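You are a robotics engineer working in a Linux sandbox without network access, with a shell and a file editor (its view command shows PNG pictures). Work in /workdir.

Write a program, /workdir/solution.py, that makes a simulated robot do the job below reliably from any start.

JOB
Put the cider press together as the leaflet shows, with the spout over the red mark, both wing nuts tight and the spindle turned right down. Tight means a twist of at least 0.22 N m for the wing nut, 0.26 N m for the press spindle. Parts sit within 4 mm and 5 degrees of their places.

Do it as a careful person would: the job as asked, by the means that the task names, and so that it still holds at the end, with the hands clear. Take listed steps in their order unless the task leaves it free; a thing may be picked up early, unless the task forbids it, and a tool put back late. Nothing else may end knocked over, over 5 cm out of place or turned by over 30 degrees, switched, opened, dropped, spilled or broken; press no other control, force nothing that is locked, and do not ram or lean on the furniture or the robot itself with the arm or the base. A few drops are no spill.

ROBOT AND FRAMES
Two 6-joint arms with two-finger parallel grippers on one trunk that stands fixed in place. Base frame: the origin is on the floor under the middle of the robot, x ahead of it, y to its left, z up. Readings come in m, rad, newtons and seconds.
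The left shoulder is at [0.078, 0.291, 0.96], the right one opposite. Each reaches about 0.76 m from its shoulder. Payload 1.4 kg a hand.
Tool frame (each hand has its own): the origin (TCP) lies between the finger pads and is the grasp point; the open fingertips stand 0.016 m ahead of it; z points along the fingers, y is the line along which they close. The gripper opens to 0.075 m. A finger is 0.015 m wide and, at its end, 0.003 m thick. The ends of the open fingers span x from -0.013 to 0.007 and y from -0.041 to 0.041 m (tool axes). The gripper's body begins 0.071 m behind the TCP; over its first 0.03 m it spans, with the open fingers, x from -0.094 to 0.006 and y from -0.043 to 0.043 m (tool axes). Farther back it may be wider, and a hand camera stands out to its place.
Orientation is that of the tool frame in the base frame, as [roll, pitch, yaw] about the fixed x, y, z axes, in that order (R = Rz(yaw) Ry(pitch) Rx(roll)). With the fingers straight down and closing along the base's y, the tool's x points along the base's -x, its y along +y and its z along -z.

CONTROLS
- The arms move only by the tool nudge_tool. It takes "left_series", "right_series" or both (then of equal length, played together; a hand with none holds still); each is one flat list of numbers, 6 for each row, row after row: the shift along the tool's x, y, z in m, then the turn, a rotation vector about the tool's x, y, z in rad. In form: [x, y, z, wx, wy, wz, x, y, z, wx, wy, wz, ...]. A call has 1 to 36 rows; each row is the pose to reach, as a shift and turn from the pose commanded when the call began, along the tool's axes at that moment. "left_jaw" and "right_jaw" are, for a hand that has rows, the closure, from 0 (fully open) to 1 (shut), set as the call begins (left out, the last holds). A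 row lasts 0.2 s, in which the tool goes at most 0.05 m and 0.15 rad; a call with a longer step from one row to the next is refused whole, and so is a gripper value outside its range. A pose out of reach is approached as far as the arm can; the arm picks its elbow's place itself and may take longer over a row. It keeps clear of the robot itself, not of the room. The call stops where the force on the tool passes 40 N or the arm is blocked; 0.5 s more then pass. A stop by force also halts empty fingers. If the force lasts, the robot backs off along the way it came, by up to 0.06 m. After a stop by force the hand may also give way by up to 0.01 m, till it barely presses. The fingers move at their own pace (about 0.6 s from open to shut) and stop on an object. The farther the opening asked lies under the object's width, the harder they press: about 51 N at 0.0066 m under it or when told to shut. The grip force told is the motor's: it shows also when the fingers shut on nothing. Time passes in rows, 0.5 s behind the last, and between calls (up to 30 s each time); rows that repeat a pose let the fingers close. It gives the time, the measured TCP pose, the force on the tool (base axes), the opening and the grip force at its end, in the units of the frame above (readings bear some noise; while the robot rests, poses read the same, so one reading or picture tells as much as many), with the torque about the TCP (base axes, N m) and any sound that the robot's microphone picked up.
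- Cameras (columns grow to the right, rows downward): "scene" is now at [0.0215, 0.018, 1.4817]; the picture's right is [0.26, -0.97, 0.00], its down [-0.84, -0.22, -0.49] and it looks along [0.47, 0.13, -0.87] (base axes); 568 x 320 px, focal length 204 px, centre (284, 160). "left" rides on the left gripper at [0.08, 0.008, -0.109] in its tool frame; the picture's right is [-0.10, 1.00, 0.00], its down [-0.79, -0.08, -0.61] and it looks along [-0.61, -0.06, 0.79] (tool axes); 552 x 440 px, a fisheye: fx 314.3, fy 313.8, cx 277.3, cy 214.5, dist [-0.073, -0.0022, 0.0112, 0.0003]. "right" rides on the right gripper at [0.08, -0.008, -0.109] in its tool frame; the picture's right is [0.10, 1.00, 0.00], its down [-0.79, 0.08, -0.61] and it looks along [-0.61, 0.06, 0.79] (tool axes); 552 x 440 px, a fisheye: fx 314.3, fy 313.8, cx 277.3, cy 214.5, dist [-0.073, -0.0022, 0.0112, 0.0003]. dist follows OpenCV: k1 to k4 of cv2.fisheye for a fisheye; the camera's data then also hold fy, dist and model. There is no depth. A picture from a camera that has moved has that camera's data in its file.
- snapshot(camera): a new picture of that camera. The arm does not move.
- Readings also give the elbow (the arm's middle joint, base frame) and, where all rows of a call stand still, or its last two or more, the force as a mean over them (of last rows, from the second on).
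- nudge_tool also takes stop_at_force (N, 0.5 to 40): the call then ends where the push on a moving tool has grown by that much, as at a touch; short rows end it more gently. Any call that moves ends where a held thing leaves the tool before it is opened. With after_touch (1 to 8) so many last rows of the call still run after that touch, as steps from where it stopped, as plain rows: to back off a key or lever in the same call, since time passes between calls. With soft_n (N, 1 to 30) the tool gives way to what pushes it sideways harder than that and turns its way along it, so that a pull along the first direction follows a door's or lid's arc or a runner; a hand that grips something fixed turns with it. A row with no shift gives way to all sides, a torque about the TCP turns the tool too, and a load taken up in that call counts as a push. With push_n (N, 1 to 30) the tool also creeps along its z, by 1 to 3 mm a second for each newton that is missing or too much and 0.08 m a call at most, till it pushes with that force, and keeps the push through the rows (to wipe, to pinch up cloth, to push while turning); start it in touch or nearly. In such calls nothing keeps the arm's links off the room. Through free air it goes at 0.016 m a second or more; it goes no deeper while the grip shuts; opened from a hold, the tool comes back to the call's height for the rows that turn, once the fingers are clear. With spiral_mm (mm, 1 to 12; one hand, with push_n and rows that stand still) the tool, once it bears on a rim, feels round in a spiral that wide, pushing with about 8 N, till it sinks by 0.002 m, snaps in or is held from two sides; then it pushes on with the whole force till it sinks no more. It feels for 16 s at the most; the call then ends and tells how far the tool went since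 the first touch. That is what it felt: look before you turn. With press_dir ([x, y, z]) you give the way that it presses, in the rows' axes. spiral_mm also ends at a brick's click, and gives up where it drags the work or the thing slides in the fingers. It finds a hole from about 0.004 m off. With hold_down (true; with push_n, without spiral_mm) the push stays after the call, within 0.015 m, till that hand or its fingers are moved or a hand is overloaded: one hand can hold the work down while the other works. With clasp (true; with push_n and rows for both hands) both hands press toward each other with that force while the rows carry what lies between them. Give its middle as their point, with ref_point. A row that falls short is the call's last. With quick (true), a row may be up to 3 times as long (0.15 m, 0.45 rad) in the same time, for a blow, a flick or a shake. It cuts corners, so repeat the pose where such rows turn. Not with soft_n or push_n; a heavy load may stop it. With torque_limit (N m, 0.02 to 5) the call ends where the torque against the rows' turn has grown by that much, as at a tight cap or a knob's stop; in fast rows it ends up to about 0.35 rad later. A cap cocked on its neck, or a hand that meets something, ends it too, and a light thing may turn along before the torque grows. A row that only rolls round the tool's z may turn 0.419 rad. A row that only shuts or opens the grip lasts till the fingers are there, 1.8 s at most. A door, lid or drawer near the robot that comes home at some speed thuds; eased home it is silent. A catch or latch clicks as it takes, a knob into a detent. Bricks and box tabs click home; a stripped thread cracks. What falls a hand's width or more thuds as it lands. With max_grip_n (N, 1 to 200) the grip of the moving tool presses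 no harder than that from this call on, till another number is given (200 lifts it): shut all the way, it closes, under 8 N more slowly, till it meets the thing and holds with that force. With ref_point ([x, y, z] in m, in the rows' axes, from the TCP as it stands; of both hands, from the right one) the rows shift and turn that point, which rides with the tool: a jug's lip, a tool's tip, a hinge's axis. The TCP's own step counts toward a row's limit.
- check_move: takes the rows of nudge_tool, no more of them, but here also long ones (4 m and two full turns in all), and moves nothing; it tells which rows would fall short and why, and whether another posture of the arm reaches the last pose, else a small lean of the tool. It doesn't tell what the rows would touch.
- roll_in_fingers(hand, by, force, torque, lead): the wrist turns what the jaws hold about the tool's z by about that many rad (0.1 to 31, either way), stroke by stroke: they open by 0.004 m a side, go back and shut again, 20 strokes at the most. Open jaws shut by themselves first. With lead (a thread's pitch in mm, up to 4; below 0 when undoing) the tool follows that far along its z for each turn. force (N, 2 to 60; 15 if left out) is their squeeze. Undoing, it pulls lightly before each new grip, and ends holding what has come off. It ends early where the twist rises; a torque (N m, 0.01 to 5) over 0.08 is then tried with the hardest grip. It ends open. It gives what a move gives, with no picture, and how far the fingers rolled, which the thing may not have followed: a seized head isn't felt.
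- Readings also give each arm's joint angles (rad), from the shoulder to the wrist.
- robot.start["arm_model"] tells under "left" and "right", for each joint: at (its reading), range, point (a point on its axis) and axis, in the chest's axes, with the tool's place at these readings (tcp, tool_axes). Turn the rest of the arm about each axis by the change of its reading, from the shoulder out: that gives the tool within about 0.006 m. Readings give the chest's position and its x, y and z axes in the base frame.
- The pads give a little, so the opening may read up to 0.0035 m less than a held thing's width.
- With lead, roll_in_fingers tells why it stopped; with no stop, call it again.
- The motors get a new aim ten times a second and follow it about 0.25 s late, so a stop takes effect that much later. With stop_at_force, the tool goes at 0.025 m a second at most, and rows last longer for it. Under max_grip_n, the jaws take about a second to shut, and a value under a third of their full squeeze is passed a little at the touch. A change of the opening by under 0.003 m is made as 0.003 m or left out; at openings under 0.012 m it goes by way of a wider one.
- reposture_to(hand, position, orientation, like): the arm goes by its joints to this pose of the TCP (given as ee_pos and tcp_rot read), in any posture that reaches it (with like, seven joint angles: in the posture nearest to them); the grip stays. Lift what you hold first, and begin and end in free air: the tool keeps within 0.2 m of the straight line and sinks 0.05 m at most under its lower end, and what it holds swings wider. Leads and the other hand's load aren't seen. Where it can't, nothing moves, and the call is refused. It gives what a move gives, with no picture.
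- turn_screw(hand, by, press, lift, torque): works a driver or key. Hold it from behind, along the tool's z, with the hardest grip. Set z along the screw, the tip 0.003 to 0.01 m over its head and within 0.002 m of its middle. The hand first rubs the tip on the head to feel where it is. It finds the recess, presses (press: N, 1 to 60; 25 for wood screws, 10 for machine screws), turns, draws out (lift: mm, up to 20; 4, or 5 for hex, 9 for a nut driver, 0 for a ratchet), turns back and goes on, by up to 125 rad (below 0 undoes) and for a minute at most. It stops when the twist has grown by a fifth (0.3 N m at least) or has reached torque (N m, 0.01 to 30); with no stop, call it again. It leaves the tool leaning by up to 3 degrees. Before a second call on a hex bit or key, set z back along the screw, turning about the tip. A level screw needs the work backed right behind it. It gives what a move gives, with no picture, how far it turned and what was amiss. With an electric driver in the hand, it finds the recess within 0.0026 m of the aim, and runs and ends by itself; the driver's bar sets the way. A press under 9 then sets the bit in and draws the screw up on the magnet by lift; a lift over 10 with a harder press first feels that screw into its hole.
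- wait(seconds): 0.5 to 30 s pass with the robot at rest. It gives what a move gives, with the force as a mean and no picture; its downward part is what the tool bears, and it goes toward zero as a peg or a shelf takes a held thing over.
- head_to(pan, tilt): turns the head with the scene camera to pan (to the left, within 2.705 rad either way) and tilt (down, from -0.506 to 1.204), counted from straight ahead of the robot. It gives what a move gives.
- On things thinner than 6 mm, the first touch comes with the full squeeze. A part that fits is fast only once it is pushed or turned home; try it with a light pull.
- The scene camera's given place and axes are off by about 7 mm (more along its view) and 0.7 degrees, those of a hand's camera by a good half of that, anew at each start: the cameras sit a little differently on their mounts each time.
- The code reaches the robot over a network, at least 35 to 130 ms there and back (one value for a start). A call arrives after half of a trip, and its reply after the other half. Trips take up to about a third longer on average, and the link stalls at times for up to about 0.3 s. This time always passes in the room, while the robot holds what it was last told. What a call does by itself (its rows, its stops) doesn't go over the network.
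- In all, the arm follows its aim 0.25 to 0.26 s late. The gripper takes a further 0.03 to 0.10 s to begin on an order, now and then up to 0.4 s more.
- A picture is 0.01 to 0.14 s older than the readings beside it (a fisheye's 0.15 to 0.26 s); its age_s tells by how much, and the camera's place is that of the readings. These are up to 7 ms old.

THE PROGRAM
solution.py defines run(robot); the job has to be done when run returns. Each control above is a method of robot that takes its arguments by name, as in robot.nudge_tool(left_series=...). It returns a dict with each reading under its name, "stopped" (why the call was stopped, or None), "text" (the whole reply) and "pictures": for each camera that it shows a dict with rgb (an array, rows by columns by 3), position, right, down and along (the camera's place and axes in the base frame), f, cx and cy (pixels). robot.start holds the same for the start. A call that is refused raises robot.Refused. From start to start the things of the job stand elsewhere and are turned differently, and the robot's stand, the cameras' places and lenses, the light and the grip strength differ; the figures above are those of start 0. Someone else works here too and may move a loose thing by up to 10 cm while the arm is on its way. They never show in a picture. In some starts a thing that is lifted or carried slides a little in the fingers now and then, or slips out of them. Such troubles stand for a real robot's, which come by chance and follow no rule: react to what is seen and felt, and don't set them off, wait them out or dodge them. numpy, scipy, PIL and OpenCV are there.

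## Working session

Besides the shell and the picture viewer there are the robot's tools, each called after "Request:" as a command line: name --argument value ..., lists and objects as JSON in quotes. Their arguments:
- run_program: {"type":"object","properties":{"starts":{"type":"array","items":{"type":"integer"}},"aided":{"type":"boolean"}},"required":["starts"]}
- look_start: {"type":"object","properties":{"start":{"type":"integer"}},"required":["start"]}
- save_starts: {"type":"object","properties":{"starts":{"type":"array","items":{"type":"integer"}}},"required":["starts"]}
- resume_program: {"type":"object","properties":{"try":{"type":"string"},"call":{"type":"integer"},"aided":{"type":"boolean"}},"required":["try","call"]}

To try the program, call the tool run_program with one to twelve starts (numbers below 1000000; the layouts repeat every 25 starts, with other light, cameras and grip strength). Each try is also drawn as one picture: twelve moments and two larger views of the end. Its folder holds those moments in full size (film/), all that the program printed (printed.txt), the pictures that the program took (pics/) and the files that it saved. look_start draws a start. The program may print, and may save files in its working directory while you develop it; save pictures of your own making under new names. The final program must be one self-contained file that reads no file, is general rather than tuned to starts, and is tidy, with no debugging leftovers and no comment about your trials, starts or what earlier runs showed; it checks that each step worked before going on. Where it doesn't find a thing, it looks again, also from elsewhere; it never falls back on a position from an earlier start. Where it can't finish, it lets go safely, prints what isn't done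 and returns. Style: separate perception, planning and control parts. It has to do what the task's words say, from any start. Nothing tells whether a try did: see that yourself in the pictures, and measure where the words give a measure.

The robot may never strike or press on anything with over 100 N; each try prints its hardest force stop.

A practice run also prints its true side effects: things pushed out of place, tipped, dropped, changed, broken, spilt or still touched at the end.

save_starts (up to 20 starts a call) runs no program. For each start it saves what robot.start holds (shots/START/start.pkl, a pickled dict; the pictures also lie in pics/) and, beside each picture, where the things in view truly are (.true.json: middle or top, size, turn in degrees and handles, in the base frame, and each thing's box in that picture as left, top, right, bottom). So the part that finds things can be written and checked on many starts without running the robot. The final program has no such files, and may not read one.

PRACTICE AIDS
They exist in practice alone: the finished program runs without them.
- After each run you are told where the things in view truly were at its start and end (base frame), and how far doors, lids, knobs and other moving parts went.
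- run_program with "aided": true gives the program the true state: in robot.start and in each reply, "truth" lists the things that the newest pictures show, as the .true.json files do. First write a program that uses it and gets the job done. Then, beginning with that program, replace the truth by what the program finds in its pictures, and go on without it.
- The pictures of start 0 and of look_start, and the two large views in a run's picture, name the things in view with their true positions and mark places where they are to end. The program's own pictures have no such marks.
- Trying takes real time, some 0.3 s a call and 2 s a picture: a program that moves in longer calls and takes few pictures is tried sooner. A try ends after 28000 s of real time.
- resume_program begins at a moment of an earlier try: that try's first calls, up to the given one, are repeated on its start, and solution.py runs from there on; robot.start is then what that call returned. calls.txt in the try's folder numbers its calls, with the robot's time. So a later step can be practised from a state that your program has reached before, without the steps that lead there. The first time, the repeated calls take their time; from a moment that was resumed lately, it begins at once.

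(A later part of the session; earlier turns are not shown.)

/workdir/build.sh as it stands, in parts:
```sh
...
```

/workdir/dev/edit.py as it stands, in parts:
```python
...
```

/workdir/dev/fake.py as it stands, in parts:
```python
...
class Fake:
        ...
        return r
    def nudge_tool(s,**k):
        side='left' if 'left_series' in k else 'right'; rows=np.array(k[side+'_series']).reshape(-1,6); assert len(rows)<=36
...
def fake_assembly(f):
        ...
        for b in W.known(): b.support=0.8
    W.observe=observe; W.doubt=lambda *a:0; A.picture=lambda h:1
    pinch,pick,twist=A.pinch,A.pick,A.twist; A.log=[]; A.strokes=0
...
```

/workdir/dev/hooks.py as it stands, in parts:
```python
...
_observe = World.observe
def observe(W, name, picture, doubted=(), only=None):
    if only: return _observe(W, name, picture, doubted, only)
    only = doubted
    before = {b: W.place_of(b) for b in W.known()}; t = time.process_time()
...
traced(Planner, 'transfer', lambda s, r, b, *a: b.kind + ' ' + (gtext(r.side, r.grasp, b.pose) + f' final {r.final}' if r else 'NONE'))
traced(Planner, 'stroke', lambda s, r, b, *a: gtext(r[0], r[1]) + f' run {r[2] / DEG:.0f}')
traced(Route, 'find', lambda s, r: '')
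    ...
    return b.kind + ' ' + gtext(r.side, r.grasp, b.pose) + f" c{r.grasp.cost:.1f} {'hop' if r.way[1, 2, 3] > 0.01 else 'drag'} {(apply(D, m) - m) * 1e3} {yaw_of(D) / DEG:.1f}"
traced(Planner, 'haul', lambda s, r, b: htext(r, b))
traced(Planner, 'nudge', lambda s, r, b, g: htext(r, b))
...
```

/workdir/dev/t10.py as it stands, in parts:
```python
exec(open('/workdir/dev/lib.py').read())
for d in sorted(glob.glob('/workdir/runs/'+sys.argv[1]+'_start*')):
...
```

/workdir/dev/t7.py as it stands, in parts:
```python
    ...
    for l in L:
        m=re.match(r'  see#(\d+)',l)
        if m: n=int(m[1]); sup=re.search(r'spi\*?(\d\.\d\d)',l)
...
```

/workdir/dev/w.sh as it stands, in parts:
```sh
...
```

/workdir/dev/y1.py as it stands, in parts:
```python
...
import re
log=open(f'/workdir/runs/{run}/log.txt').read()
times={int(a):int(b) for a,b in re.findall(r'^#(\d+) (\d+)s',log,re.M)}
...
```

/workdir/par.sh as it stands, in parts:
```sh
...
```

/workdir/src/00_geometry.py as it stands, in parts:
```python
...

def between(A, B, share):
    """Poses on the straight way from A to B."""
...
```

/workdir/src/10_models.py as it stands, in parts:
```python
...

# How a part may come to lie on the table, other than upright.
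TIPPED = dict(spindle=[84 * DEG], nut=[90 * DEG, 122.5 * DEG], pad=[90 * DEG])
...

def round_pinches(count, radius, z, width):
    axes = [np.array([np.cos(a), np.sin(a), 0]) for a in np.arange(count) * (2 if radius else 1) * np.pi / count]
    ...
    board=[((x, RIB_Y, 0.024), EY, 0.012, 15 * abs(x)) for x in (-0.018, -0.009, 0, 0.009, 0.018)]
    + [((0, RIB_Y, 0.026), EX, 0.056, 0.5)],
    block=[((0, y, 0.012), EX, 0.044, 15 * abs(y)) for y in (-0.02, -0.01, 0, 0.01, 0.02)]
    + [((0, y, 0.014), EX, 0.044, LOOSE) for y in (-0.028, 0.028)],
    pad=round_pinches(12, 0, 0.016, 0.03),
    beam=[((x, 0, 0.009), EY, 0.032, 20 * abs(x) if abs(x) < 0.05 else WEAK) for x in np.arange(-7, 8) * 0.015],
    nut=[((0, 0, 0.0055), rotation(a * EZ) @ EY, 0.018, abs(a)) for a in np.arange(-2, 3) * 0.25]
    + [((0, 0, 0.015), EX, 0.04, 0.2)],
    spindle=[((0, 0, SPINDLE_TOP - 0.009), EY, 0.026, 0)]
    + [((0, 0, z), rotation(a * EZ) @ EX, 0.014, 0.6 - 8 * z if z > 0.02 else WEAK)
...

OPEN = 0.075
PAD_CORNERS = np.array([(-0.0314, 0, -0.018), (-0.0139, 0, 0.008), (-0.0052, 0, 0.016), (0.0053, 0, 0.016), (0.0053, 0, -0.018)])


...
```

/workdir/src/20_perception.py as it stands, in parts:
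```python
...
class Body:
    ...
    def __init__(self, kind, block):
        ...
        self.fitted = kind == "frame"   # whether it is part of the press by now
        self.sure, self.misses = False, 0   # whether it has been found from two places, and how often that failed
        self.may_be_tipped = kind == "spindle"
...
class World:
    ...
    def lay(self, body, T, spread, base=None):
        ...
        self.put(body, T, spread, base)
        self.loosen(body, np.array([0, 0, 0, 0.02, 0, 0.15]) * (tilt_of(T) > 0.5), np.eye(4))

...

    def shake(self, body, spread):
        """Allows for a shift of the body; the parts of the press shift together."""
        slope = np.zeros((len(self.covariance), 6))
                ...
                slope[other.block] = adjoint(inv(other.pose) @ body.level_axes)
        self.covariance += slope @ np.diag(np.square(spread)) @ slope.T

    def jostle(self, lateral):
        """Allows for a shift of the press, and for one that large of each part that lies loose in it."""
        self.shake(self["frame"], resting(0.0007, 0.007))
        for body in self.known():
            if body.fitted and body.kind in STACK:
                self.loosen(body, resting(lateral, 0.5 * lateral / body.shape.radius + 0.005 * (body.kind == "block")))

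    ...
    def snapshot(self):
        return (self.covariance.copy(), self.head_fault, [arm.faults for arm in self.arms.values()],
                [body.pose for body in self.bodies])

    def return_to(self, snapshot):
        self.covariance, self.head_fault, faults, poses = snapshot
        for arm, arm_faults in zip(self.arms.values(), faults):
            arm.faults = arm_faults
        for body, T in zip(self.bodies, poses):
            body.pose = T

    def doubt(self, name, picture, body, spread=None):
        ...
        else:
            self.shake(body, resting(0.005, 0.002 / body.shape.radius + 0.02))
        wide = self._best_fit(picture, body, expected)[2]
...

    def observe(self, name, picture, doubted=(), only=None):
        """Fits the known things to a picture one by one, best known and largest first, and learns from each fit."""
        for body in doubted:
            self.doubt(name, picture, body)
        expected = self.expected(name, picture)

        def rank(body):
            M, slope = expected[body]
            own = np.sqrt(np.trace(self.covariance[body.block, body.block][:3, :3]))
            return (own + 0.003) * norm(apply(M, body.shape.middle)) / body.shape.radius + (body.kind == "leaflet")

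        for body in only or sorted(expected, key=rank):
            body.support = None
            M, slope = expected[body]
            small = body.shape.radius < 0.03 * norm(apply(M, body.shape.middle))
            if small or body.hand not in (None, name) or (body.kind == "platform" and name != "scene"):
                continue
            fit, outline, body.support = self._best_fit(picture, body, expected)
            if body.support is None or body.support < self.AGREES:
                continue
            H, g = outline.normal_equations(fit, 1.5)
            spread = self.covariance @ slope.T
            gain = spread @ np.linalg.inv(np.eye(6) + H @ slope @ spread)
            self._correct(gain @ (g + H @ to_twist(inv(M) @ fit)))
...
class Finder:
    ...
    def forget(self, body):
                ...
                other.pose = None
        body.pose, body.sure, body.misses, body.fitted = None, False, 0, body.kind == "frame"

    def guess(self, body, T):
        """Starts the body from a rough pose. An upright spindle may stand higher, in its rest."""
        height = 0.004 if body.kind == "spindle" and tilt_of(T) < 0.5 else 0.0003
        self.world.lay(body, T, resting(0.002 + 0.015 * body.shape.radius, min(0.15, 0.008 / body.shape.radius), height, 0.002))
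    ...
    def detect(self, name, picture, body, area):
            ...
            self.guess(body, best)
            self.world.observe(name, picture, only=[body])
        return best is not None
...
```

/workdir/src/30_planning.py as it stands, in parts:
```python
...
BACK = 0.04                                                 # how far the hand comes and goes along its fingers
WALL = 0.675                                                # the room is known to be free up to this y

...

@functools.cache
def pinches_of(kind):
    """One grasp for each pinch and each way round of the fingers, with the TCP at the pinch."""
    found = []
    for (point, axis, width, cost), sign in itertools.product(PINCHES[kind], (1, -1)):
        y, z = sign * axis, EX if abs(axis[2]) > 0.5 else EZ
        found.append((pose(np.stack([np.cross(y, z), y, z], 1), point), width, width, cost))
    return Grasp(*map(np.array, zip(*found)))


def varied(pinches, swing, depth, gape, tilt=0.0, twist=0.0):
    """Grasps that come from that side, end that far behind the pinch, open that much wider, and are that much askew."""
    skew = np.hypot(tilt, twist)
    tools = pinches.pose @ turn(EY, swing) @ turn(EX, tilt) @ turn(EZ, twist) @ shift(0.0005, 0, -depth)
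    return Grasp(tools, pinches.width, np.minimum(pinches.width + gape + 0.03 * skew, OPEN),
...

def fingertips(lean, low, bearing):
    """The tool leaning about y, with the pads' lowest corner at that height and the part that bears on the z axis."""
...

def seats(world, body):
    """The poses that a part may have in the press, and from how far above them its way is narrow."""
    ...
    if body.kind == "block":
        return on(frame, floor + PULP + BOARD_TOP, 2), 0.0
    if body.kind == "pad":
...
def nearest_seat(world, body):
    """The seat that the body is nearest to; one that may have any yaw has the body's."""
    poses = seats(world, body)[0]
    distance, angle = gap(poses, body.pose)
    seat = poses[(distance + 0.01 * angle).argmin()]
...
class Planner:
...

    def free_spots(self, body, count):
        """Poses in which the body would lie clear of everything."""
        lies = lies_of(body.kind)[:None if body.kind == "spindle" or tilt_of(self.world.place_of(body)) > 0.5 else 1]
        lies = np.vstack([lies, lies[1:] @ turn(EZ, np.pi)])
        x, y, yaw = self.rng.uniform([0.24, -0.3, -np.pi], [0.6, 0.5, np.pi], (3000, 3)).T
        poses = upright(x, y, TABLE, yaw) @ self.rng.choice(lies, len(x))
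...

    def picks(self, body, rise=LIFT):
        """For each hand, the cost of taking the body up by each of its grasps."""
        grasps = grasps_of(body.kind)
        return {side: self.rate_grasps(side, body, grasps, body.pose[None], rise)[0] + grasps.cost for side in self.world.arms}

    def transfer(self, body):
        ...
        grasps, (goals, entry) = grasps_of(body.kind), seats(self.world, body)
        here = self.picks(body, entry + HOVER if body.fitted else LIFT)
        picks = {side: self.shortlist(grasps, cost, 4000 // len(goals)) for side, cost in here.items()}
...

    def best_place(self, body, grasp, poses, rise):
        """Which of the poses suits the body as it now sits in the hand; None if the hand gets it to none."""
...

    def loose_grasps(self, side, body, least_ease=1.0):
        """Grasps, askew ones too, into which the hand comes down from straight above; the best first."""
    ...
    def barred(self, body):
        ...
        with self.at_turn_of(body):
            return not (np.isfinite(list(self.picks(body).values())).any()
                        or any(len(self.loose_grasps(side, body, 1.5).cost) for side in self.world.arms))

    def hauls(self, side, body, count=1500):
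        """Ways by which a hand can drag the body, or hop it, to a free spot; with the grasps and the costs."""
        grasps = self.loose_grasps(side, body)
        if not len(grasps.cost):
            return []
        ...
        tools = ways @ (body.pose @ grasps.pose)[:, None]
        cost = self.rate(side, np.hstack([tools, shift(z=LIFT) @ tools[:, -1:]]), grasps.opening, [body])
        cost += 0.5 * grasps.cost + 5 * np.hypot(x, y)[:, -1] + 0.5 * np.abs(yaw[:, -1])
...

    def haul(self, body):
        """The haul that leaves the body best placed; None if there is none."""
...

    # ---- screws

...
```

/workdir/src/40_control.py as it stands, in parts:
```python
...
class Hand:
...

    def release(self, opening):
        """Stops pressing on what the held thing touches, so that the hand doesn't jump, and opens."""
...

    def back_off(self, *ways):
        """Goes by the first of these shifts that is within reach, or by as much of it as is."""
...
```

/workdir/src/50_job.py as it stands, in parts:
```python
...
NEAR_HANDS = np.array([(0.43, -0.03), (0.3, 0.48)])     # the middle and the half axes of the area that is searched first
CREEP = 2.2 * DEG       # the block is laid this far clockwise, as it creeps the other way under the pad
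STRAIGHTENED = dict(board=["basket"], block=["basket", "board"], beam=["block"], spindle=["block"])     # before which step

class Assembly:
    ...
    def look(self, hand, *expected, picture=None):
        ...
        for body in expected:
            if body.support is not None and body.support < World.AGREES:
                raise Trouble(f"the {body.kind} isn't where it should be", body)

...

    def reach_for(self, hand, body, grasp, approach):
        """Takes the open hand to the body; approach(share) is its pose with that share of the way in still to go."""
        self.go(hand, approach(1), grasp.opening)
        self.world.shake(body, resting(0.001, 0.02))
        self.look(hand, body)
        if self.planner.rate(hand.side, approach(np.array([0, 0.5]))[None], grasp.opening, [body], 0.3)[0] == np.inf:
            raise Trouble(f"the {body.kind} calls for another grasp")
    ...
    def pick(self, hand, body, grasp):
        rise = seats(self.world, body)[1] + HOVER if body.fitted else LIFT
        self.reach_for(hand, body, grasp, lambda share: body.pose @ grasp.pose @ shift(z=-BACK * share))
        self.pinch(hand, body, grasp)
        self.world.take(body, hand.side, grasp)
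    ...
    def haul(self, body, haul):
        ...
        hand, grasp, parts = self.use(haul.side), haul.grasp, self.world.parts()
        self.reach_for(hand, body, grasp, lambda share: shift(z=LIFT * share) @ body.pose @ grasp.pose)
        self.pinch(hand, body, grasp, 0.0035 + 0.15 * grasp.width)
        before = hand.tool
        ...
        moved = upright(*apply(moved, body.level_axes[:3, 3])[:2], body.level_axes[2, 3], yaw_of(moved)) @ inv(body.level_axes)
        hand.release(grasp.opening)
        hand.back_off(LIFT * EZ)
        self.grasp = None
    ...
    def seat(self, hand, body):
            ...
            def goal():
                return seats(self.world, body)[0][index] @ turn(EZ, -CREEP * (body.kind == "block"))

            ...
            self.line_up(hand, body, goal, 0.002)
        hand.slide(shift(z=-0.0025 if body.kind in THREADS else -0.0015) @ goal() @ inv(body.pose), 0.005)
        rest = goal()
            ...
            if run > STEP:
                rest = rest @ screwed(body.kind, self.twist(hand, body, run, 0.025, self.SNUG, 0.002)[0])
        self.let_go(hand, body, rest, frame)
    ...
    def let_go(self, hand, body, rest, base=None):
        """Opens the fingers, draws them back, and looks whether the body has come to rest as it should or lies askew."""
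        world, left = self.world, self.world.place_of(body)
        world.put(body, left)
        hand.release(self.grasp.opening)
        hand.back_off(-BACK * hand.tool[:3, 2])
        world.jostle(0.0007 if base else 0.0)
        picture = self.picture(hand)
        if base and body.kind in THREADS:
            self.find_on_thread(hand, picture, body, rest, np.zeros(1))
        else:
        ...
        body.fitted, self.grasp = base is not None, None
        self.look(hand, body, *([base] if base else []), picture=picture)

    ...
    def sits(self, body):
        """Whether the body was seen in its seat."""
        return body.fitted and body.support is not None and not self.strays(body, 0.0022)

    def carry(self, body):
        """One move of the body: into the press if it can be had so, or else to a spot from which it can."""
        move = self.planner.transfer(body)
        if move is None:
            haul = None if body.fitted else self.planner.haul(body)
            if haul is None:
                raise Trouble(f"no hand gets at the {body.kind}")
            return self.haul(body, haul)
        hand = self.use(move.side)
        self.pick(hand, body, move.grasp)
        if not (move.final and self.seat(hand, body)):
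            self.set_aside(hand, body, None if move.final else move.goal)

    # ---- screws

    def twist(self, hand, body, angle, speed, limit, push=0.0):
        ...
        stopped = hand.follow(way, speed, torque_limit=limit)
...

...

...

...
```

```bash
cd /workdir && cp -r src old/src_022 && cat > /tmp/e1.py <<'E'
exec(open('/workdir/dev/edit.py').read())
# ---- models
between(M,'# How a part may come to lie','def round_pinches','''# How a part may come to lie on the table, other than upright: turned by so many degrees about its x or its y.
TIPPED = dict(basket=[(90, 0)], board=[(90, 0), (126, 0), (180, 0), (-137, 0)], block=[(90, 0), (0, 90)], pad=[(90, 0)],
              beam=[(90, 0)], nut=[(90, 0), (122.5, 0), (180, 0)], spindle=[(84, 0)])


def lies_of(kind, share=1.0):
    """The poses of a part on the plane z = 0, with its middle over the origin: upright, then tipped by that share."""
    shape, turns = SHAPES[kind], [(x, y, 0) for x, y in [(0, 0)] + TIPPED.get(kind, [])]
    return np.array([shift(*-apply(T, shape.middle)[:2], -min(apply(T, shape.samples[:, 0])[:, 2].min(), 0)) @ T
                     for T in pose(rotation(share * DEG * np.array(turns)))])


''')
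sub(M,'''    + [((0, RIB_Y, 0.026), EX, 0.056, 0.5)],''','''    + [((0, RIB_Y, 0.026), EX, 0.056, 0.5), ((0, 0.023, 0.006), EY, 0.044, LOOSE)]
    + [((x, y, 0.007), EZ, 0.014, LOOSE) for x, y in ((-0.012, 0.007), (0.012, 0.007), (-0.012, 0.036), (0.012, 0.036))],''')
sub(M,'''    + [((0, y, 0.014), EX, 0.044, LOOSE) for y in (-0.028, 0.028)],''','''    + [((0, y, 0.014), EX, 0.044, LOOSE) for y in (-0.028, 0.028)]
    + [((x, y, 0.011), EZ, 0.022, LOOSE) for x in (-0.01, 0.01) for y in (-0.024, 0.024)],''')
sub(M,'''for x in np.arange(-7, 8) * 0.015],''','''for x in np.arange(-7, 8) * 0.015]
    + [((0.02, y, 0.009), EZ, 0.018, LOOSE) for y in (-0.006, 0.006)],''')
sub(M,"spindle=[((0, 0, SPINDLE_TOP - 0.009), EY, 0.026, 0)]","spindle=[((0, 0, SPINDLE_TOP - 0.009), EY, 0.026, 0.3)]")
sub(M,"OPEN = 0.075\n","OPEN = 0.075\nEYE = (0.08, 0, -0.109)     # about where the camera sits, in the tool's axes\n")
# ---- perception
sub(P,'''    def shake(self, body, spread):
        """Allows for a shift of the body; the parts of the press shift together."""''','''    def shake(self, body, lateral, yaw):
        """Allows for a level shift of the body; the parts of the press shift together."""''')
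sub(P,"slope @ np.diag(np.square(spread)) @ slope.T\n\n    def jostle","slope @ np.diag(resting(lateral, yaw, 0, 0) ** 2) @ slope.T\n\n    def jostle")
sub(P,'self.shake(self["frame"], resting(0.0007, 0.007))','self.shake(self["frame"], 0.0007, 0.007)')
sub(P,'''0.005 * (body.kind == "block")))''','''0.005 * (body.kind == "block"), 0, 0))''')
sub(P,"self.shake(body, resting(0.005, 0.002 / body.shape.radius + 0.02))","self.shake(body, 0.005, 0.002 / body.shape.radius + 0.02)")
sub(P,"                [body.pose for body in self.bodies])","                [(body.pose, body.support) for body in self.bodies])")
sub(P,"faults, poses = snapshot","faults, states = snapshot")
sub(P,'''        for body, T in zip(self.bodies, poses):
            body.pose = T
''','''        for body, state in zip(self.bodies, states):
            body.pose, body.support = state
''')
sub(P,'''    def observe(self, name, picture, doubted=(), only=None):
        """Fits''','''    def learn(self, name, picture, doubted=(), only=None):
        """Fits''')
sub(P,'''            expected = self.expected(name, picture)
        picture.pose = self.camera(name, picture)[0]
''','''            expected = self.expected(name, picture)
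        picture.pose = self.camera(name, picture)[0]

    def observe(self, name, picture, doubted=()):
        """Learns from a picture. If it fits badly, and clearly better when less is taken for known, that fit is kept."""
        before = self.snapshot()
        self.learn(name, picture, doubted)
        seen = {body: body.support for body in self.known() if body.support is not None}
        if name in self.arms and seen and (min(seen.values()) < self.AGREES or sum(seen.values()) < 0.55 * len(seen)):
            first = self.snapshot()
            self.return_to(before)
            self.covariance[self.blocks[name], self.blocks[name]] += np.diag((0.3 * Kinematics.FAULT_SPREAD) ** 2)
            for body in seen:
                self.loosen(body, resting(0.002, 0.0015 / body.shape.radius, 0, 0) * (not body.hand))
            self.learn(name, picture, doubted)
            if sum((body.support or 0) - support - 0.03 for body, support in seen.items()) < 0.3:
                self.return_to(first)
                picture.pose = self.camera(name, picture)[0]
''')
sub(P,"self.world.observe(name, picture, only=[body])","self.world.learn(name, picture, only=[body])")
# ---- planning
sub(L,'''WALL = 0.675 ''','''CREEP = 2.2 * DEG                                           # the block is laid so far clockwise, as it creeps back
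WALL = 0.675 ''')
between(L,"@functools.cache\ndef grasps_of","def fingertips",'''@functools.cache
def grasps_of(kind, below=LOOSE):
    """The grasps at a kind's better pinches, from every side. Those that leave the camera no view down cost more."""
    pinches, shape = pinches_of(kind), SHAPES[kind]
    index, swing, depth = map(np.array, zip(*itertools.product(
        np.flatnonzero(pinches.cost < below), np.arange(48) * np.pi / 24, (0.012, 0.0095, 0.007, 0.003))))
    grasps = varied(select(pinches, index), swing, depth, 0.016)
    for back, gape, room in ((0, 0.002, -0.0005), (0, 0.016, 0.0015), (0.01, 0.016, 0.0015), (0.02, 0.016, 0.0015)):
        grasps = select(grasps, hand_room(shape, grasps.pose @ shift(z=-back), grasps.width + gape) > room)
    low = apply(grasps.pose, [EYE])[:, 0, 2] < 2 * shape.middle[2] + 0.018
    return grasps._replace(cost=grasps.cost + GOOD * (low & (below == LOOSE)))


''')
sub(L,"def seats(world, body):","def seats(world, body, creep=CREEP):")
sub(L,"return on(frame, floor + PULP + BOARD_TOP, 2), 0.0","return on(frame, floor + PULP + BOARD_TOP, 2) @ turn(EZ, -creep), 0.0")
sub(L,"    poses = seats(world, body)[0]\n    distance","    poses = seats(world, body, 0.0)[0]\n    distance")
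sub(L,'''    def free_spots(self, body, count):
        """Poses in which the body would lie clear of everything."""
        lies = lies_of(body.kind)[:None if body.kind == "spindle" or tilt_of(self.world.place_of(body)) > 0.5 else 1]
        lies = np.vstack([lies, lies[1:] @ turn(EZ, np.pi)])
''','''    def free_spots(self, body, count, lies=None):
        """Poses in which the body would lie clear of everything."""
        if lies is None:
            lies = lies_of(body.kind)[:None if body.kind == "spindle" or tipped(self.world.place_of(body)) else 1]
        lies = np.vstack([lies, lies @ turn(EZ, np.pi)]) if body.kind != "board" else lies
''')
sub(L,'''    def picks(self, body, rise=LIFT):
        """For each hand, the cost of taking the body up by each of its grasps."""
        grasps = grasps_of(body.kind)
''','''    def picks(self, body, grasps, rise=LIFT):
        """For each hand, the cost of taking the body up by each of the grasps."""
''')
sub(L,"here = self.picks(body, entry","here = self.picks(body, grasps, entry")
sub(L,"self.picks(body).values()","self.picks(body, grasps_of(body.kind)).values()")
sub(L,'''    def best_place(self''','''    def righting(self, body):
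        """The move that leaves a tipped body most nearly upright, to fall the rest of the way. None if there is none."""
        grasps = grasps_of(body.kind, WEAK)
        picks = {side: self.shortlist(grasps, cost, 50) for side, cost in self.picks(body, grasps).items()}
        lies = np.vstack([lies_of(body.kind, share)[bool(share):] for share in (0.25, 0.45, 0.7, 1)] + [lies_of(body.kind)[:1]])
        spots = self.free_spots(body, 400, lies[tilt_of(lies) < tilt_of(body.pose) - 0.5])
        drops = self.rng.choice([0, 0.012], len(spots))
        costs, moves = self.best_move(body, picks, shift(z=drops) @ spots, LIFT)
        return moves[np.argmin(costs + 5 * tilt_of(spots) + 200 * drops)] if len(spots) else None

    def best_place(self''')
sub(L,"lies_of(body.kind, share)[bool(share):] for share in (0.25, 0.45, 0.7, 1)] + [lies_of(body.kind)[:1]])","lies_of(body.kind, share)[1:] for share in (0, 0.25, 0.45, 0.7, 1)])")
sub(L,'''    def hauls(self, side, body, count=1500):''','''    def hauls(self, side, body, least_ease, count=1500):''')
sub(L,"grasps = self.loose_grasps(side, body)\n","grasps = self.loose_grasps(side, body, least_ease)\n")
sub(L,"tools[:, -1:]]), grasps.opening, [body])","tools[:, -1:]]), grasps.opening, [body], least_ease)")
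sub(L,"def loose_grasps(self, side, body, least_ease=1.0):","def loose_grasps(self, side, body, least_ease):")
between(L,"    def haul(self, body):","    def nudge",'''    def haul(self, body, eases):
        """The haul that leaves the body best placed, at the first of the eases at which there is one; or else None."""
        for least_ease in eases:
            found = [entry for side in self.world.arms for entry in self.hauls(side, body, least_ease)]
            if found:
                hauls, costs = zip(*found)
                ends = np.array([haul.way[-1] for haul in hauls]) @ body.pose
                return hauls[np.argmin(0.5 * np.array(costs) + self.prospects(body, ends))]
        return None

''')
sub(G,'''def between(A, B, share):''','''def tipped(T):
    return tilt_of(T) > 0.5


def between(A, B, share):''')
sub(P,"* (tilt_of(T) > 0.5)","* tipped(T)")
sub(P,'and tilt_of(T) < 0.5 else','and not tipped(T) else')
# ---- job
sub(J,"CREEP = 2.2 * DEG       # the block is laid this far clockwise, as it creeps the other way under the pad\n","")
sub(J,'''            if body.support is not None and body.support < World.AGREES:
''','''            witnesses = [other for other in self.world.known() if other is body or (body.kind == "frame" and other.fitted)]
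            if body.support is not None and max(other.support or 0 for other in witnesses) < World.AGREES:
''')
sub(J,"def reach_for(self, hand, body, grasp, approach):","def reach_for(self, hand, body, grasp, approach, least_ease):")
sub(J,"self.world.shake(body, resting(0.001, 0.02))","self.world.shake(body, 0.001, 0.02)")
sub(J,"grasp.opening, [body], 0.3)[0]","grasp.opening, [body], least_ease)[0]")
sub(J,"shift(z=-BACK * share))\n","shift(z=-BACK * share), 0.3)\n")
sub(J,'''        self.reach_for(hand, body, grasp, lambda share: shift(z=LIFT * share) @ body.pose @ grasp.pose)
''','''        planned = body.pose @ grasp.pose

        def approach(share):
            return shift(z=LIFT * share) @ pose(planned[:3, :3], (body.pose @ grasp.pose)[:3, 3])

        self.reach_for(hand, body, grasp, approach, 0.0)
''')
sub(J,'''seats(self.world, body)[0][index] @ turn(EZ, -CREEP * (body.kind == "block"))''',"seats(self.world, body)[0][index]")
sub(J,"hand.slide(shift(z=-0.0025 if body.kind in THREADS","hand.slide(shift(z=-0.003 if body.kind in THREADS")
sub(J,"0.025, self.SNUG, 0.002)[0])","0.025, self.SNUG, 0.0025)[0])")
sub(J,'''        world, left = self.world, self.world.place_of(body)
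        world.put(body, left)
        hand.release(self.grasp.opening)
''','''        world, left, on_thread = self.world, self.world.place_of(body), base and body.kind in THREADS
        world.put(body, left)
        if not on_thread:
            hand.relax()
        hand.grip(self.grasp.opening)
''')
sub(J,"        if base and body.kind in THREADS:\n            self.find_on","        if on_thread:\n            self.find_on")
sub(J,"        hand.release(grasp.opening)\n","        hand.relax()\n        hand.grip(grasp.opening)\n")
between(C,"    def release(self","    def back_off",'''    def relax(self):
        """Stops pressing on what the held thing touches, so that the hand doesn't jump when it opens."""
        self.send([self.reading] * 2)

''')
between(J,"    def carry(self","    # ---- screws",'''    def carry(self, body):
        """One move of the body: into the press if it can be had so, or else to a spot from which it can."""
        fallen = tipped(body.pose) and body.kind != "spindle"
        move = self.planner.righting(body) if fallen else self.planner.transfer(body)
        if move is None:
            haul = None if body.fitted else self.planner.haul(body, (1.0, 0.6, 0.25))
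            if haul is None:
                raise Trouble(f"no hand gets at the {body.kind}", body)
            return self.haul(body, haul)
        hand = self.use(move.side)
        self.pick(hand, body, move.grasp)
        if not (move.final and self.seat(hand, body)):
            self.set_aside(hand, body, None if move.final else move.goal)
        body.sure = not fallen

''')
sub(J,"haul = self.planner.haul(body)\n","haul = self.planner.haul(body, (1.0, 0.6))\n")
sub(J,'''        stopped = hand.follow(way, speed, torque_limit=limit)
''','''        within_reach = np.cumprod(hand.arm.joints(way)[1] > 0.003).sum()
        stopped = hand.follow(way[:max(within_reach, 1)], speed, torque_limit=limit)
''')
H='/workdir/dev/hooks.py'
sub(H,'''def observe(W, name, picture, doubted=(), only=None):
    if only: return _observe(W, name, picture, doubted, only)
''','''def observe(W, name, picture, doubted=()):
''')
sub(H,"lambda s, r, b: htext(r, b))","lambda s, r, b, *a: htext(r, b))")
sub(H,"traced(Planner, 'stroke'","traced(Planner, 'righting', lambda s, r, b: f'{b.kind} from {tilt_of(b.pose) / DEG:.0f} ' + (gtext(r.side, r.grasp, b.pose) + f' to {tilt_of(r.goal) / DEG:.0f}' if r else 'NONE'))\ntraced(Planner, 'stroke'")
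E
python3 /tmp/e1.py && ./build.sh && grep -n "release\|\.shake(" src/*.py dev/hooks.py dev/fake.py; grep -h "board" runs/022_start118/printed.txt | head -3; python3 - <<'E'
import pickle,glob,json
for f in sorted(glob.glob('/workdir/runs/022_start118/pics/*.true.json'))[40:60:4]:
    print([(t['centre'],t.get('tilt'),t.get('yaw'),t.get('size')) for t in json.load(open(f))['things'] if 'board' in t['name']])
E
```

```text
src/20_perception.py:364:        self.shake(self["frame"], 0.0007, 0.007)
src/20_perception.py:463:            self.shake(body, 0.005, 0.002 / body.shape.radius + 0.02)
src/50_job.py:107:        self.world.shake(body, 0.001, 0.02)
Giving up: the board didn't get into its place. Not done: board, board, block, pad, beam, nut, nut, spindle.
```

```bash
cd /workdir && cat > /tmp/e2.py <<'E'
exec(open('/workdir/dev/edit.py').read())
sub(L,'''lies = np.vstack([lies, lies @ turn(EZ, np.pi)]) if body.kind != "board" else lies''','''lies = np.vstack([lies, lies[tipped(lies) & (body.kind != "board")] @ turn(EZ, np.pi)])''')
E
python3 /tmp/e2.py; ./dev/w.sh 022_start103 294 300 150; ./dev/w.sh 022_start113 279 284 150; cat > dev/t12.py <<'E'
exec(open('/workdir/dev/lib.py').read())
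import re
res={}
for s in [102,103,109,111,113,117,119,123][int(sys.argv[1])::2]:
    run=f'022_start{s}'; L=open(f'/workdir/runs/{run}/log.txt').read().split('\n'); last=None
    for l in L:
        m=re.search(r'see#(\d+)',l)
        if m: last=int(m.group(1))
        m=re.match(r'== saved fit(\d+)',l)
        if m and last<1000:
            W=state(run,last); name=pickle.load(open(f'/workdir/runs/{run}/state/{last:03d}.pkl','rb'))[1]
            p=run_picture(run,last); p.leave_out(gripper_shape(W.openings[name]),W.mounts[name],0.0015)
            W.learn(name,p); parts=W.parts(); b=W.bodies[int(m.group(1))]; i=parts.index(b)
            for c,tag in [(b,'present')]+[(c,'absent') for c in parts[i+1:i+2]]:
                kept=W.snapshot(); P=seats(W,c,0.0)[0]
                if c.kind in THREADS:
                    P=P[:12]; 
                    if tag=='present': P=nearest_seat(W,c)@turn(EZ,np.arange(10)*np.pi/10+0.1)
                    P=np.vstack([shift(z=z-P[0,2,3])@P for z in np.arange(P[0,2,3],TABLE+THREADS[c.kind].home-0.002,-0.003)]); sp=resting(0.0006,0.1,0.0012,0.005)
                else: P=(nearest_seat(W,c) if tag=='present' else P[0])[None]; sp=np.array([0.003,0.003,0.002,0.05,0.05,0.1])
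                W.choose(name,p,c,P,sp,W['frame']); res.setdefault((c.kind,tag),[]).append(round(100*W.try_fit(name,p,c)[1])); W.return_to(kept)
for k in sorted(res): print(k,res[k])
E
./par.sh dev/t12.py | sort | sed 's/[(),]//g'
```

```text
#294 568s l n6 [3.4 1.1 -40.7] [0 0.6 0] F [-3 -1 -3] w 47.7 
 see#295 fra0.73 lea0.93 pan0.60 bas0.53 bea0.84 res0.93 boa0.72(1.0mm,1.6) boa0.72 blo0.71 spi0.43 2.1s
> let_go beam [0.2 -0.3 182.1] yaw 0 tilt 0.2 TRUE [-1 -1 182] yaw -0 tilt 0 
== saved fit4 call 295
> keep_at beam done at 568s real 1422 cpu 216 
> transfer nut l w40 lean 15 final True 
#296 582s l n36 [262.6 32.7 174.2] [-20 -3.7 -129.4] {'jaw': 0.25} F [-6 6 0] w 55.7 
#297 583s l n3 [-27.4 -33.7 39.3] [9.3 2.1 1.4] {'jaw': 0.25} F [0 0 2] w 55.7 
 see#298 nut0.04 nut0.58 0.7s
PRINT Trying again: the nut isn't where it should be.
#299 590s l n25 [-24.4 20.7 -93.7] [-14.5 -7 -151] {'jaw': 0.0} F [6 -5 1] w 74.9 
 see#300 fra0.48 pan0.57 bas0.47 nut0.55 0.2s
> search #300 left FLPBBRBBBSP.N [23 -6 100] 
#279 552s l n6 [-1.1 0.2 -40.4] [0.1 0.1 -0.1] F [1 0 -3] w 47.9 
 see#280 fra0.74 lea0.74 pan0.66 bas0.56 bea0.84(1.0mm,0.1) res0.80 boa0.77 boa0.76 blo0.70 spi0.32 nut0.58 nut0.50 1.7s
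> let_go beam [0.1 0.4 182.2] yaw -180 tilt 0.2 TRUE [0 1 182] yaw 0 tilt 0 
== saved fit4 call 280
> keep_at beam done at 552s real 1356 cpu 214 
> transfer nut r w40 lean 15 final True 
#281 559s l n14 [89 390.1 -84.1] [-9.7 -2.7 -47.8] {'jaw': 0.0} F [2 3 2] w 74.8 
#282 562s r n12 [152.1 201.3 234.9] [-0 26.5 -40.8] {'jaw': 0.25} F [-3 0 3] w 55.8 
 see#283 res0.60 spi0.42 nut0.05 nut0.61 0.8s
PRINT Trying again: the nut isn't where it should be.
#284 567s r n13 [-41.4 -34.5 -129.8] [-25.5 11.6 67.5] {'jaw': 0.0} F [1 0 -2] w 74.8 
 see#285 lea0.35 spi0.60 nut0.32 0.1s
> search #285 right FLPBBRBBBSP.N [37 -34 104] (2s)
'basket' 'absent' [13 11 7 11]
'basket' 'absent' [14 8 5 11]
'basket' 'present' [57 59 57 32]
'basket' 'present' [65 60 58 58]
'beam' 'absent' [14 16 11 7]
'beam' 'absent' [15 22 11 15]
'beam' 'present' [77 80 84 88]
'beam' 'present' [84 75 79 29]
'block' 'absent' [23 15 19 15]
'block' 'absent' [27 21 23 18]
'block' 'present' [66 80 73 71]
'block' 'present' [77 64 76 88]
'board' 'absent' [24 32 25 28 21 35 24 22]
'board' 'absent' [29 37 27 18 18 21 27 67]
'board' 'present' [72 71 68 80 80 74 32 21]
'board' 'present' [85 63 67 71 63 65 77 69]
'nut' 'absent' [19 0 31 29 12 52 47 27]
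'nut' 'absent' [6 5 23 12 38 19 22 6]
'nut' 'present' [62 69 70 62 69 57 55 55]
'nut' 'present' [62 72 62 62 66 60 65 56]
'pad' 'absent' [62 65 66 62]
'pad' 'absent' [63 61 63 61]
'pad' 'present' [78 70 71 77]
'pad' 'present' [81 68 65 71]
'pan' 'present' [61 58 65 60]
'pan' 'present' [62 57 61 62]
'spindle' 'absent' [14 27 3 10]
'spindle' 'absent' [17 23 23 25]
'spindle' 'present' [56 53 45]
'spindle' 'present' [68 66 62]
```

```bash
cd /workdir && cat > /tmp/e3.py <<'E'
exec(open('/workdir/dev/edit.py').read())
sub(P,'''        self.sure, self.misses = False, 0 ''','''        self.engaged = False        # whether it is a screw that has been turned on its thread
        self.sure, self.misses = False, 0 ''')
sub(P,'''body.pose, body.sure, body.misses, body.fitted = None, False, 0, body.kind == "frame"''','''body.pose, body.sure, body.misses, body.engaged, body.fitted = None, False, 0, False, body.kind == "frame"''')
sub(J,"self.look(hand, body, *([base] if base else []), picture=picture)","self.look(hand, *([base] if base else []), body, picture=picture)")
sub(J,"return body.fitted and body.support is not None and not","return body.fitted and (body.support or 0) >= World.AGREES and not")
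sub(J,'''        self.world.observe(hand.side, picture, [self.world["frame"]])
''','''        self.look(hand, self.world["frame"], picture=picture)
''')
sub(J,'''            total += turned
''','''            total, body.engaged = total + turned, True
''')
sub(J,'''            if total > most and not firm:
''','''            if total > most and not firm:
                body.engaged = False
''')
sub(J,'''        if not self.sits(body):
            self.carry(body)
        if not self.sits(body):
            return False
''','''        if not (body.engaged or self.sits(body)):
            self.carry(body)
            if not self.sits(body):
                return False
''')
sub(J,'''        """Takes the task up again and again, clearing up after each trouble, till it tells that it is done."""
        self.planner.shunned.clear()
''','''        """Takes the task up again after each trouble, till it is done. A part in the press is given up at the third miss."""
        self.planner.shunned, missed = [], []
''')
sub(J,'''                for lost in trouble.lost:
                    lost.sure = False
''','''                missed += trouble.lost
                for lost in trouble.lost:
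                    lost.sure = lost.fitted and lost.kind != "frame" and missed.count(lost) < 3
''')
E
python3 /tmp/e3.py; ./build.sh; cat > dev/p5.py <<'E'
"""righting: feasibility for each lie, at the places where the parts stand"""
exec(open('/workdir/dev/fake.py').read())
F=truth_files(); rng=np.random.default_rng(0)
cases=[(k,i) for k in TIPPED if k!='spindle' for i in range(1,len(TIPPED[k])+1)]
for kind,i in cases[int(sys.argv[1])::2]:
    out=[]; t=time.time()
    for k in (1,4,8,12,18,5):
        A=fake_assembly(F[k]); W=A.world; b=W[kind]
        with A.planner.at_turn_of(b):
            b.pose=upright(*b.pose[:2,3],TABLE,rng.uniform(0,6.28))@lies_of(kind)[i]
            m=A.planner.righting(b)
            out.append(f"{m.side[0]}w{m.grasp.width*1e3:.0f}>{tilt_of(m.goal)/DEG:.0f}{'^'*bool(apply(m.goal,b.shape.samples[:,0])[:,2].min()>TABLE+0.005)}" if m else '-')
    print(kind,TIPPED[kind][i-1],' '.join(out),f'{time.time()-t:.0f}s',flush=True)
E
./par.sh dev/p5.py
```

```text
basket (90, 0) lw7>0 - lw7>0 lw7>0 - - 7s
board (126, 0) lw14>32 - lw14>31 rw14>32 lw14>23 rw14>23 4s
board (-137, 0) lw14>34 - rw14>34^ - - rw14>96 3s
block (0, 90) rw22>40 rw22>40 rw22>40 rw22>40 rw22>40 rw22>40 7s
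beam (90, 0) rw18>40 lw18>40 rw18>40 rw18>40 rw18>40 rw18>41 5s
nut (122.5, 0) - - - - - - 4s
board (90, 0) rw14>32 rw56>22 rw56>23 rw56>0 lw14>23 rw56>22 9s
board (180, 0) rw44>126^ rw44>126^ lw44>126^ rw44>126^ lw44>126^ - 5s
block (90, 0) rw44>23 rw22>23 lw44>23 rw44>22 rw44>0^ lw44>23 8s
pad (90, 0) rw30>40 rw30>23 rw30>23 rw30>23 rw30>22 lw30>23 7s
nut (90, 0) rw40>45 lw40>41 rw40>22 rw40>23 rw40>31 rw40>23 5s
nut (180, 0) rw18>123^ rw18>123^ rw18>123^ rw18>123^ rw18>126^ rw18>123^ 6s
```

```bash
cd /workdir && cat > /tmp/e4.py <<'E'
exec(open('/workdir/dev/edit.py').read())
sub(M,"    + [((0, 0, 0.015), EX, 0.04, 0.2)],","    + [((0, 0, 0.015), EX, 0.04, 0.2)] + [((0, y, 0.012), EX, 0.04, LOOSE) for y in (-0.002, 0.002)],")
E
python3 /tmp/e4.py; sed -i "s/if k!='spindle' for/if k in sys.argv[2:] for/" dev/p5.py; ./par.sh dev/p5.py nut; sed -i 's/W.observe=observe;/W.observe=W.learn=observe;/' dev/fake.py; time ./par.sh dev/p3.py 0 1 2 3 4 5 6 7 8 9 10 11 | sort -n
```

```text
nut (90, 0) rw40>45 rw40>45 rw40>23 rw40>23 rw40>31 rw40>23 7s
nut (180, 0) rw18>123^ rw18>123^ rw18>123^ rw18>126^ rw18>123^ rw18>123^ 6s
nut (122.5, 0) rw40>81 rw40>81 rw40>41 rw40>45 rw40>86 rw40>55 5s
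0 pan l8|bas l22(8s)|boa l22|boa r15|blo r15|pad r15|bea l0|nut r15|nut r30|spi l22 21s sim 266s
rss 218
rss 266
1 pan l22|bas l22|boa l0|boa l8|blo l0|pad l30|bea l8|nut r38|nut r8l15|spi Hrspw9c2.5^11/-1 l27 34s sim 314s
2 early Hlspw14c6.2_5/28 |pan l22(9s)|early Hlspw14c1.9^12/-53 |bas l38|boa r45|boa r30r38|blo l15|pad l23|bea l38|nut l22|nut r30|spi l14l39 37s sim 346s
3 pan l15|bas l22|boa l8|boa r0l8|blo Hrblw44c1.0_15/26 l23|pad l22|bea l0|nut l15|nut l30|spi Hlspw9c2.7^6/33 l24 26s sim 327s
4 pan l8(13s)|bas l38|boa l8|boa l8|blo l38|pad l38|bea l0|nut l15|nut l38|spi l30 25s sim 248s
5 pan l38(10s)|bas l30|boa r22|boa r30|blo l0|pad l15|bea l30|nut r22|nut l45|spi Hlspw9c2.9^10/35 l21l17 32s sim 303s
6 pan l15|bas l30|boa l8|boa l22|blo r0l8|pad r38|bea l0|nut r30|nut l8|spi Hlspw26c0.8_3/13 l30 26s sim 307s
7 pan l7|bas l8|boa l8|boa r37|blo l8|pad l0|bea l15|nut r38|nut r0l15|spi Hrspw9c2.7^12/-21 l26 39s sim 337s
8 pan l22|bas l8|boa l0|boa r8l8|blo l0|pad l30|bea l8|nut r22|nut l45|spi l33 24s sim 300s
9 pan l8|bas l30|boa l8|boa l23|blo Hrblw44c0.8_8/5 l30|pad l0|bea l8|nut r30|nut l8|spi r38l26 30s sim 316s
10 pan l8(11s)|bas l30|boa l8|boa l8|blo l22|pad r0l15|bea l22|nut r38|nut r8l15|spi r36l39 35s sim 350s
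11 early Hlspw9c3.0^9/-61 |pan l22(14s)|bas l23|boa r45|boa l8|blo l15|pad r38|bea l38|nut r30|nut r45l22|spi l45l26 37s sim 345s
real	3m18.975s
user	6m4.268s
sys	0m1.078s
```

```bash
cd /workdir && time ./par.sh dev/p3.py 12 13 14 15 16 17 18 19 20 21 22 23 24 | sort -n; cat > dev/t13.py <<'E'
exec(open('/workdir/dev/lib.py').read())
for s in [102,103,109,111,113,117,119,123][int(sys.argv[1])::2]:
    out=[]
    for n in ('fit10','fit12'):
        W=state(f'022_start{s}',n); P=Planner(W); b=W['block']
        for side,a in W.arms.items(): W.joints[side]=a.ideal_joints(a.overhead(0.22,0.5*a.sign,1.06))[0]
        h=P.nudge(b,nearest_seat(W,b)); out.append(h and f'{h.side[0]} w{h.grasp.width*1e3:.0f} c{h.grasp.cost:.1f} lean {180-tilt_of(b.pose@h.grasp.pose)/DEG:.0f}')
    print(s,out)
E
./par.sh dev/t13.py
```

```text
rss 249
rss 391
12 pan l8(16s)|bas l22|boa l0|boa l0|blo r0l8|pad l22|bea l22|nut r30|nut r8l15|spi r23l20 38s sim 335s
13 pan l15|bas l30|boa r0|boa r23|blo Hrblw44c1.6^4/4 r15|pad r15|bea l8|nut r15|nut r30|spi r16 30s sim 255s
14 pan l15(9s)|bas l8|boa r22r22|boa r0r30|blo r22|pad l0|bea l0|nut l15|nut l30|spi l22 30s sim 299s
15 pan l8(11s)|bas l23|boa l8|boa l23|blo r8l8|pad l38|bea l22|nut r38|nut l45|spi l38l17 31s sim 313s
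16 pan l15|bas l38|boa l8|boa l8|blo l15|pad l22|bea r30l15|nut r38|nut r0l15|spi r26l39 27s sim 340s
17 pan l8(22s)|bas Hlbaw7c0.5^9/3 l30|boa l8|boa l8|blo r30r45|pad r38|bea l22|nut r30|nut r0l15|spi r14l39 46s sim 352s
18 pan l22|bas l23|boa l22|boa r22|blo Hrblw44c1.3_4/13 r23|pad r22|bea r38|nut r22|nut l45|spi Hlspw9c2.8_12/45 l39 30s sim 284s
19 pan l8l15|bas l30(9s)|boa l8|boa r8l7|blo l15|pad l15|bea Hlbew32c1.9^18/65 l23|nut l30|nut l38|spi Hlspw9c2.7^12/39 l22 33s sim 322s
20 pan l22|bas l22|boa l22|boa l30|blo l0|pad l8|bea l22|nut l8l15|nut l15|spi Hlspw9c2.4^7/-47 l26(9s) 37s sim 288s
21 pan l22|bas l30|boa r30|boa r22|blo r30|pad l15|bea r45|nut r22|nut r45|spi Hlspw9c2.8^11/41 l39 27s sim 279s
22 pan l8(14s)|bas l30|boa r38|boa r30l38|blo l8|pad r38|bea l23|nut l30|nut l22|spi Hlspw9c3.0^13/-21 l24l20 42s sim 331s
23 pan l8(10s)|bas Hlbaw7c0.6_11/2 l22|boa l23|boa l8|blo Hrblw44c1.2^3/-6 r45|pad l30|bea l30|nut r30|nut r0l15|spi Hrspw14c1.0^7/-32 r26 43s sim 347s
24 pan l15(10s)|bas l22|boa l8|boa r38|blo r30l8|pad l8|bea l0|nut l8|nut l15|spi l6l24 30s sim 297s
102 ['l w44 c0.2 lean 15', 'r w44 c1.2 lean 60']
109 ['l w44 c0.2 lean 18', 'l w44 c2.6 lean 48']
113 ['r w44 c0.2 lean 15', 'l w44 c1.4 lean 70']
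119 ['l w44 c0.2 lean 14', 'l w44 c2.4 lean 33']
103 ['l w44 c0.2 lean 12', 'r w44 c0.8 lean 48']
111 ['l w44 c0.2 lean 9', 'l w44 c2.5 lean 50']
117 ['l w44 c0.2 lean 16', 'r w44 c2.5 lean 51']
123 ['l w44 c0.2 lean 16', 'l w44 c2.5 lean 50']
real	3m54.752s
user	7m19.352s
sys	0m2.105s
```

```bash
cd /workdir && grep -n "saved" runs/022_start118/log.txt | head -12; ./dev/w.sh 022_start118 138 152 140; sed -n 138,148p runs/022_start118/calls.txt | cut -c1-80; cat dev/ex11.py | head -20
```

```text
32:== saved survey28 call 28
113:== saved fit2 call 94
161:== saved fit3 call 133
#139 353s l n2 [-0.4 -1 1.7] [0.1 0.1 -0.3] F [-3 5 3] w 28.0 
#140 354s l n1 [0 0 0] [0 0 0] {'jaw': 1.0} F [-3 4 2] w 11.2 
#141 356s l n6 [-10.9 -1.7 -27.9] [0.2 0 0.1] F [0 0 -3] w 11.2 
 see#142 fra0.56 pan0.57 bas0.58 bea0.76 boa*0.67(1.0mm,0.5) boa0.75 blo0.81 pad0.67 nut0.48 0.8s
#143 361s l n16 [79.8 156.5 -154] [-2.6 -1.7 -6.9] F [1 -1 -1] w 0.0 stopped in row 5 (left hand): the held thing left the tool; 
PRINT Trying again: the board slipped out of the fingers.
#144 362s l n1 [0 0 0] [0 0 0] {'jaw': 0.63} F [-2 2 -2] w 28.0 
#145 364s l n6 [0.9 -1.8 -39.8] [-0 -0 -0] F [-1 0 -2] w 28.0 
#146 367s l n9 [-68.3 6.1 2.1] [-2.8 10.3 39.9] {'jaw': 0.0} F [1 -3 1] w 75.0 
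 see#147 fra0.60 pan0.37 bea0.94 boa0.81 blo0.90 pad0.81 nut0.49 nut0.52 0.2s
> search #147 left FLPBBR.BBSPNN [41 -3 104] (2s)
#148 376s l n31 [-19.1 -27.2 3.8] [-5.4 -14.5 166.7] {'jaw': 0.0} F [5 -4 0] w 75.0 
 see#149 fra0.60 lea0.93 pan0.45 bas0.46 bea0.90 boa0.65 blo0.85 pad0.75 nut0.67 nut0.44 0.4s
> search #149 left FLPBBR.BBSPNN [28 -15 107] (2s)
#150 380s l n6 [-89.5 67.1 3.6] [-5.1 -20.7 11.1] {'jaw': 0.0} F [4 -4 0] w 75.0 
 see#151 fra0.57 lea0.86 pan0.57 bas0.49 bea0.84 res0.91 blo0.85 pad0.82 nut0.50 0.3s
> search #151 left FLPBBR.BBSPNN [24 -8 102] (2s)
#152 385s l n6 [-68.9 79.8 9.2] [8 13.8 21.7] {'jaw': 0.0} F [4 -2 1] w 75.0 
 see#153 fra0.54 lea0.91 pan0.57 bas0.53 bea0.70 boa0.77 blo0.81 pad0.80 nut0.54 0.3s
> search #153 left FLPBBR.BBSPNN [23 9 103] (2s)
138 350.6 s snapshot
139 352.8 s nudge_tool
140 353.8 s nudge_tool
141 355.6 s nudge_tool
142 355.7 s snapshot
143 361.2 s nudge_tool
144 362.2 s nudge_tool
145 364.0 s nudge_tool
146 366.8 s nudge_tool
147 366.9 s snapshot
148 375.7 s nudge_tool

def run(robot):
    A = restore(robot, '/workdir/runs/012_start8/state/6beam.pkl'); W = A.world; stroke = A.stroke; n = [0]
    def limited(*a):
        n[0] += 1
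        if n[0] > 9: raise KeyError('enough')
        return stroke(*a)
    A.stroke = limited
    try:
        A.fit(W['spindle'])
    except Exception:
        log(traceback.format_exc())
```

```bash
cd /workdir && cat > dev/ex13.py <<'E'


def run(robot):
    A = restore(robot, '/workdir/runs/022_start118/state/fit3.pkl'); W = A.world; SPY.n = 146
    load_world(W, pickle.load(open('/workdir/runs/022_start118/state/147.pkl', 'rb'))[0])
    h = A.hands['left']; h._read(robot.start); h.aim = h.reading
    W['board'].may_be_tipped = True
    try:
        A.survey(np.array([0.33, -0.05]), 0.13)
        A.keep_at(A.fit, W['board'])
    except Exception:
        log(traceback.format_exc())
E
./build.sh dev/hooks.py dev/ex13.py; python3 - <<'E'
exec(open('/workdir/dev/lib.py').read())
print(state('022_start118',142).place_of(state('022_start118',142)['board'])[:3,3])
E
grep -i "board" runs/022_start118/*.txt | grep -v "^runs/022_start118/log" | cut -c1-200 | head -5
```

```text
[ 0.288 -0.084  0.766]
runs/022_start118/printed.txt:Giving up: the board didn't get into its place. Not done: board, board, block, pad, beam, nut, nut, spindle.
```

Request:
resume_program --try "022_start118" --call 146 --aided true

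```text
start 118: the program ran to its end; ended at 744 s after 147 calls; force stops 0; side effects: none; picture: runs/026_start118/film.png
truly, at the start (base frame, m): press frame middle [0.467, 0.029, 0.844], turned -90.0 degrees; juice pan middle [0.393, 0.326, 0.752], turned -157.0 degrees; basket of apple pulp middle [0.617, 0.292, 0.785], turned -36.0 degrees; half-round board middle [0.311, -0.084, 0.756], turned -98.0 degrees; half-round board middle [0.533, -0.383, 0.756], turned 165.0 degrees; press block middle [0.631, -0.302, 0.751], turned 6.0 degrees; thrust pad middle [0.491, -0.259, 0.751], turned -68.0 degrees; cross beam middle [0.497, -0.16, 0.749], turned -4.0 degrees; wing nut middle [0.343, -0.355, 0.75], turned 144.0 degrees; wing nut middle [0.436, -0.223, 0.75], turned 58.0 degrees; press spindle middle [0.625, 0.062, 0.751], turned 142.0 degrees
truly, at the end (base frame, m): press frame middle [0.467, 0.029, 0.844], turned -90.0 degrees; juice pan middle [0.451, 0.029, 0.778], turned -91.0 degrees; basket of apple pulp middle [0.467, 0.029, 0.815], turned -65.0 degrees; half-round board middle [0.49, 0.027, 0.858], turned -90.0 degrees; half-round board middle [0.533, -0.383, 0.756], turned 165.0 degrees; press block middle [0.631, -0.302, 0.751], turned 6.0 degrees; thrust pad middle [0.491, -0.259, 0.751], turned -68.0 degrees; cross beam middle [0.497, -0.16, 0.749], turned -4.0 degrees; wing nut middle [0.343, -0.355, 0.75], turned 144.0 degrees; wing nut middle [0.436, -0.223, 0.75], turned 58.0 degrees; press spindle middle [0.607, 0.179, 0.751], turned 172.0 degrees; spindle rest middle [0.608, -0.035, 0.757], turned -90.0 degrees; leaflet middle [0.805, -0.128, 0.873], turned -92.0 degrees
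```

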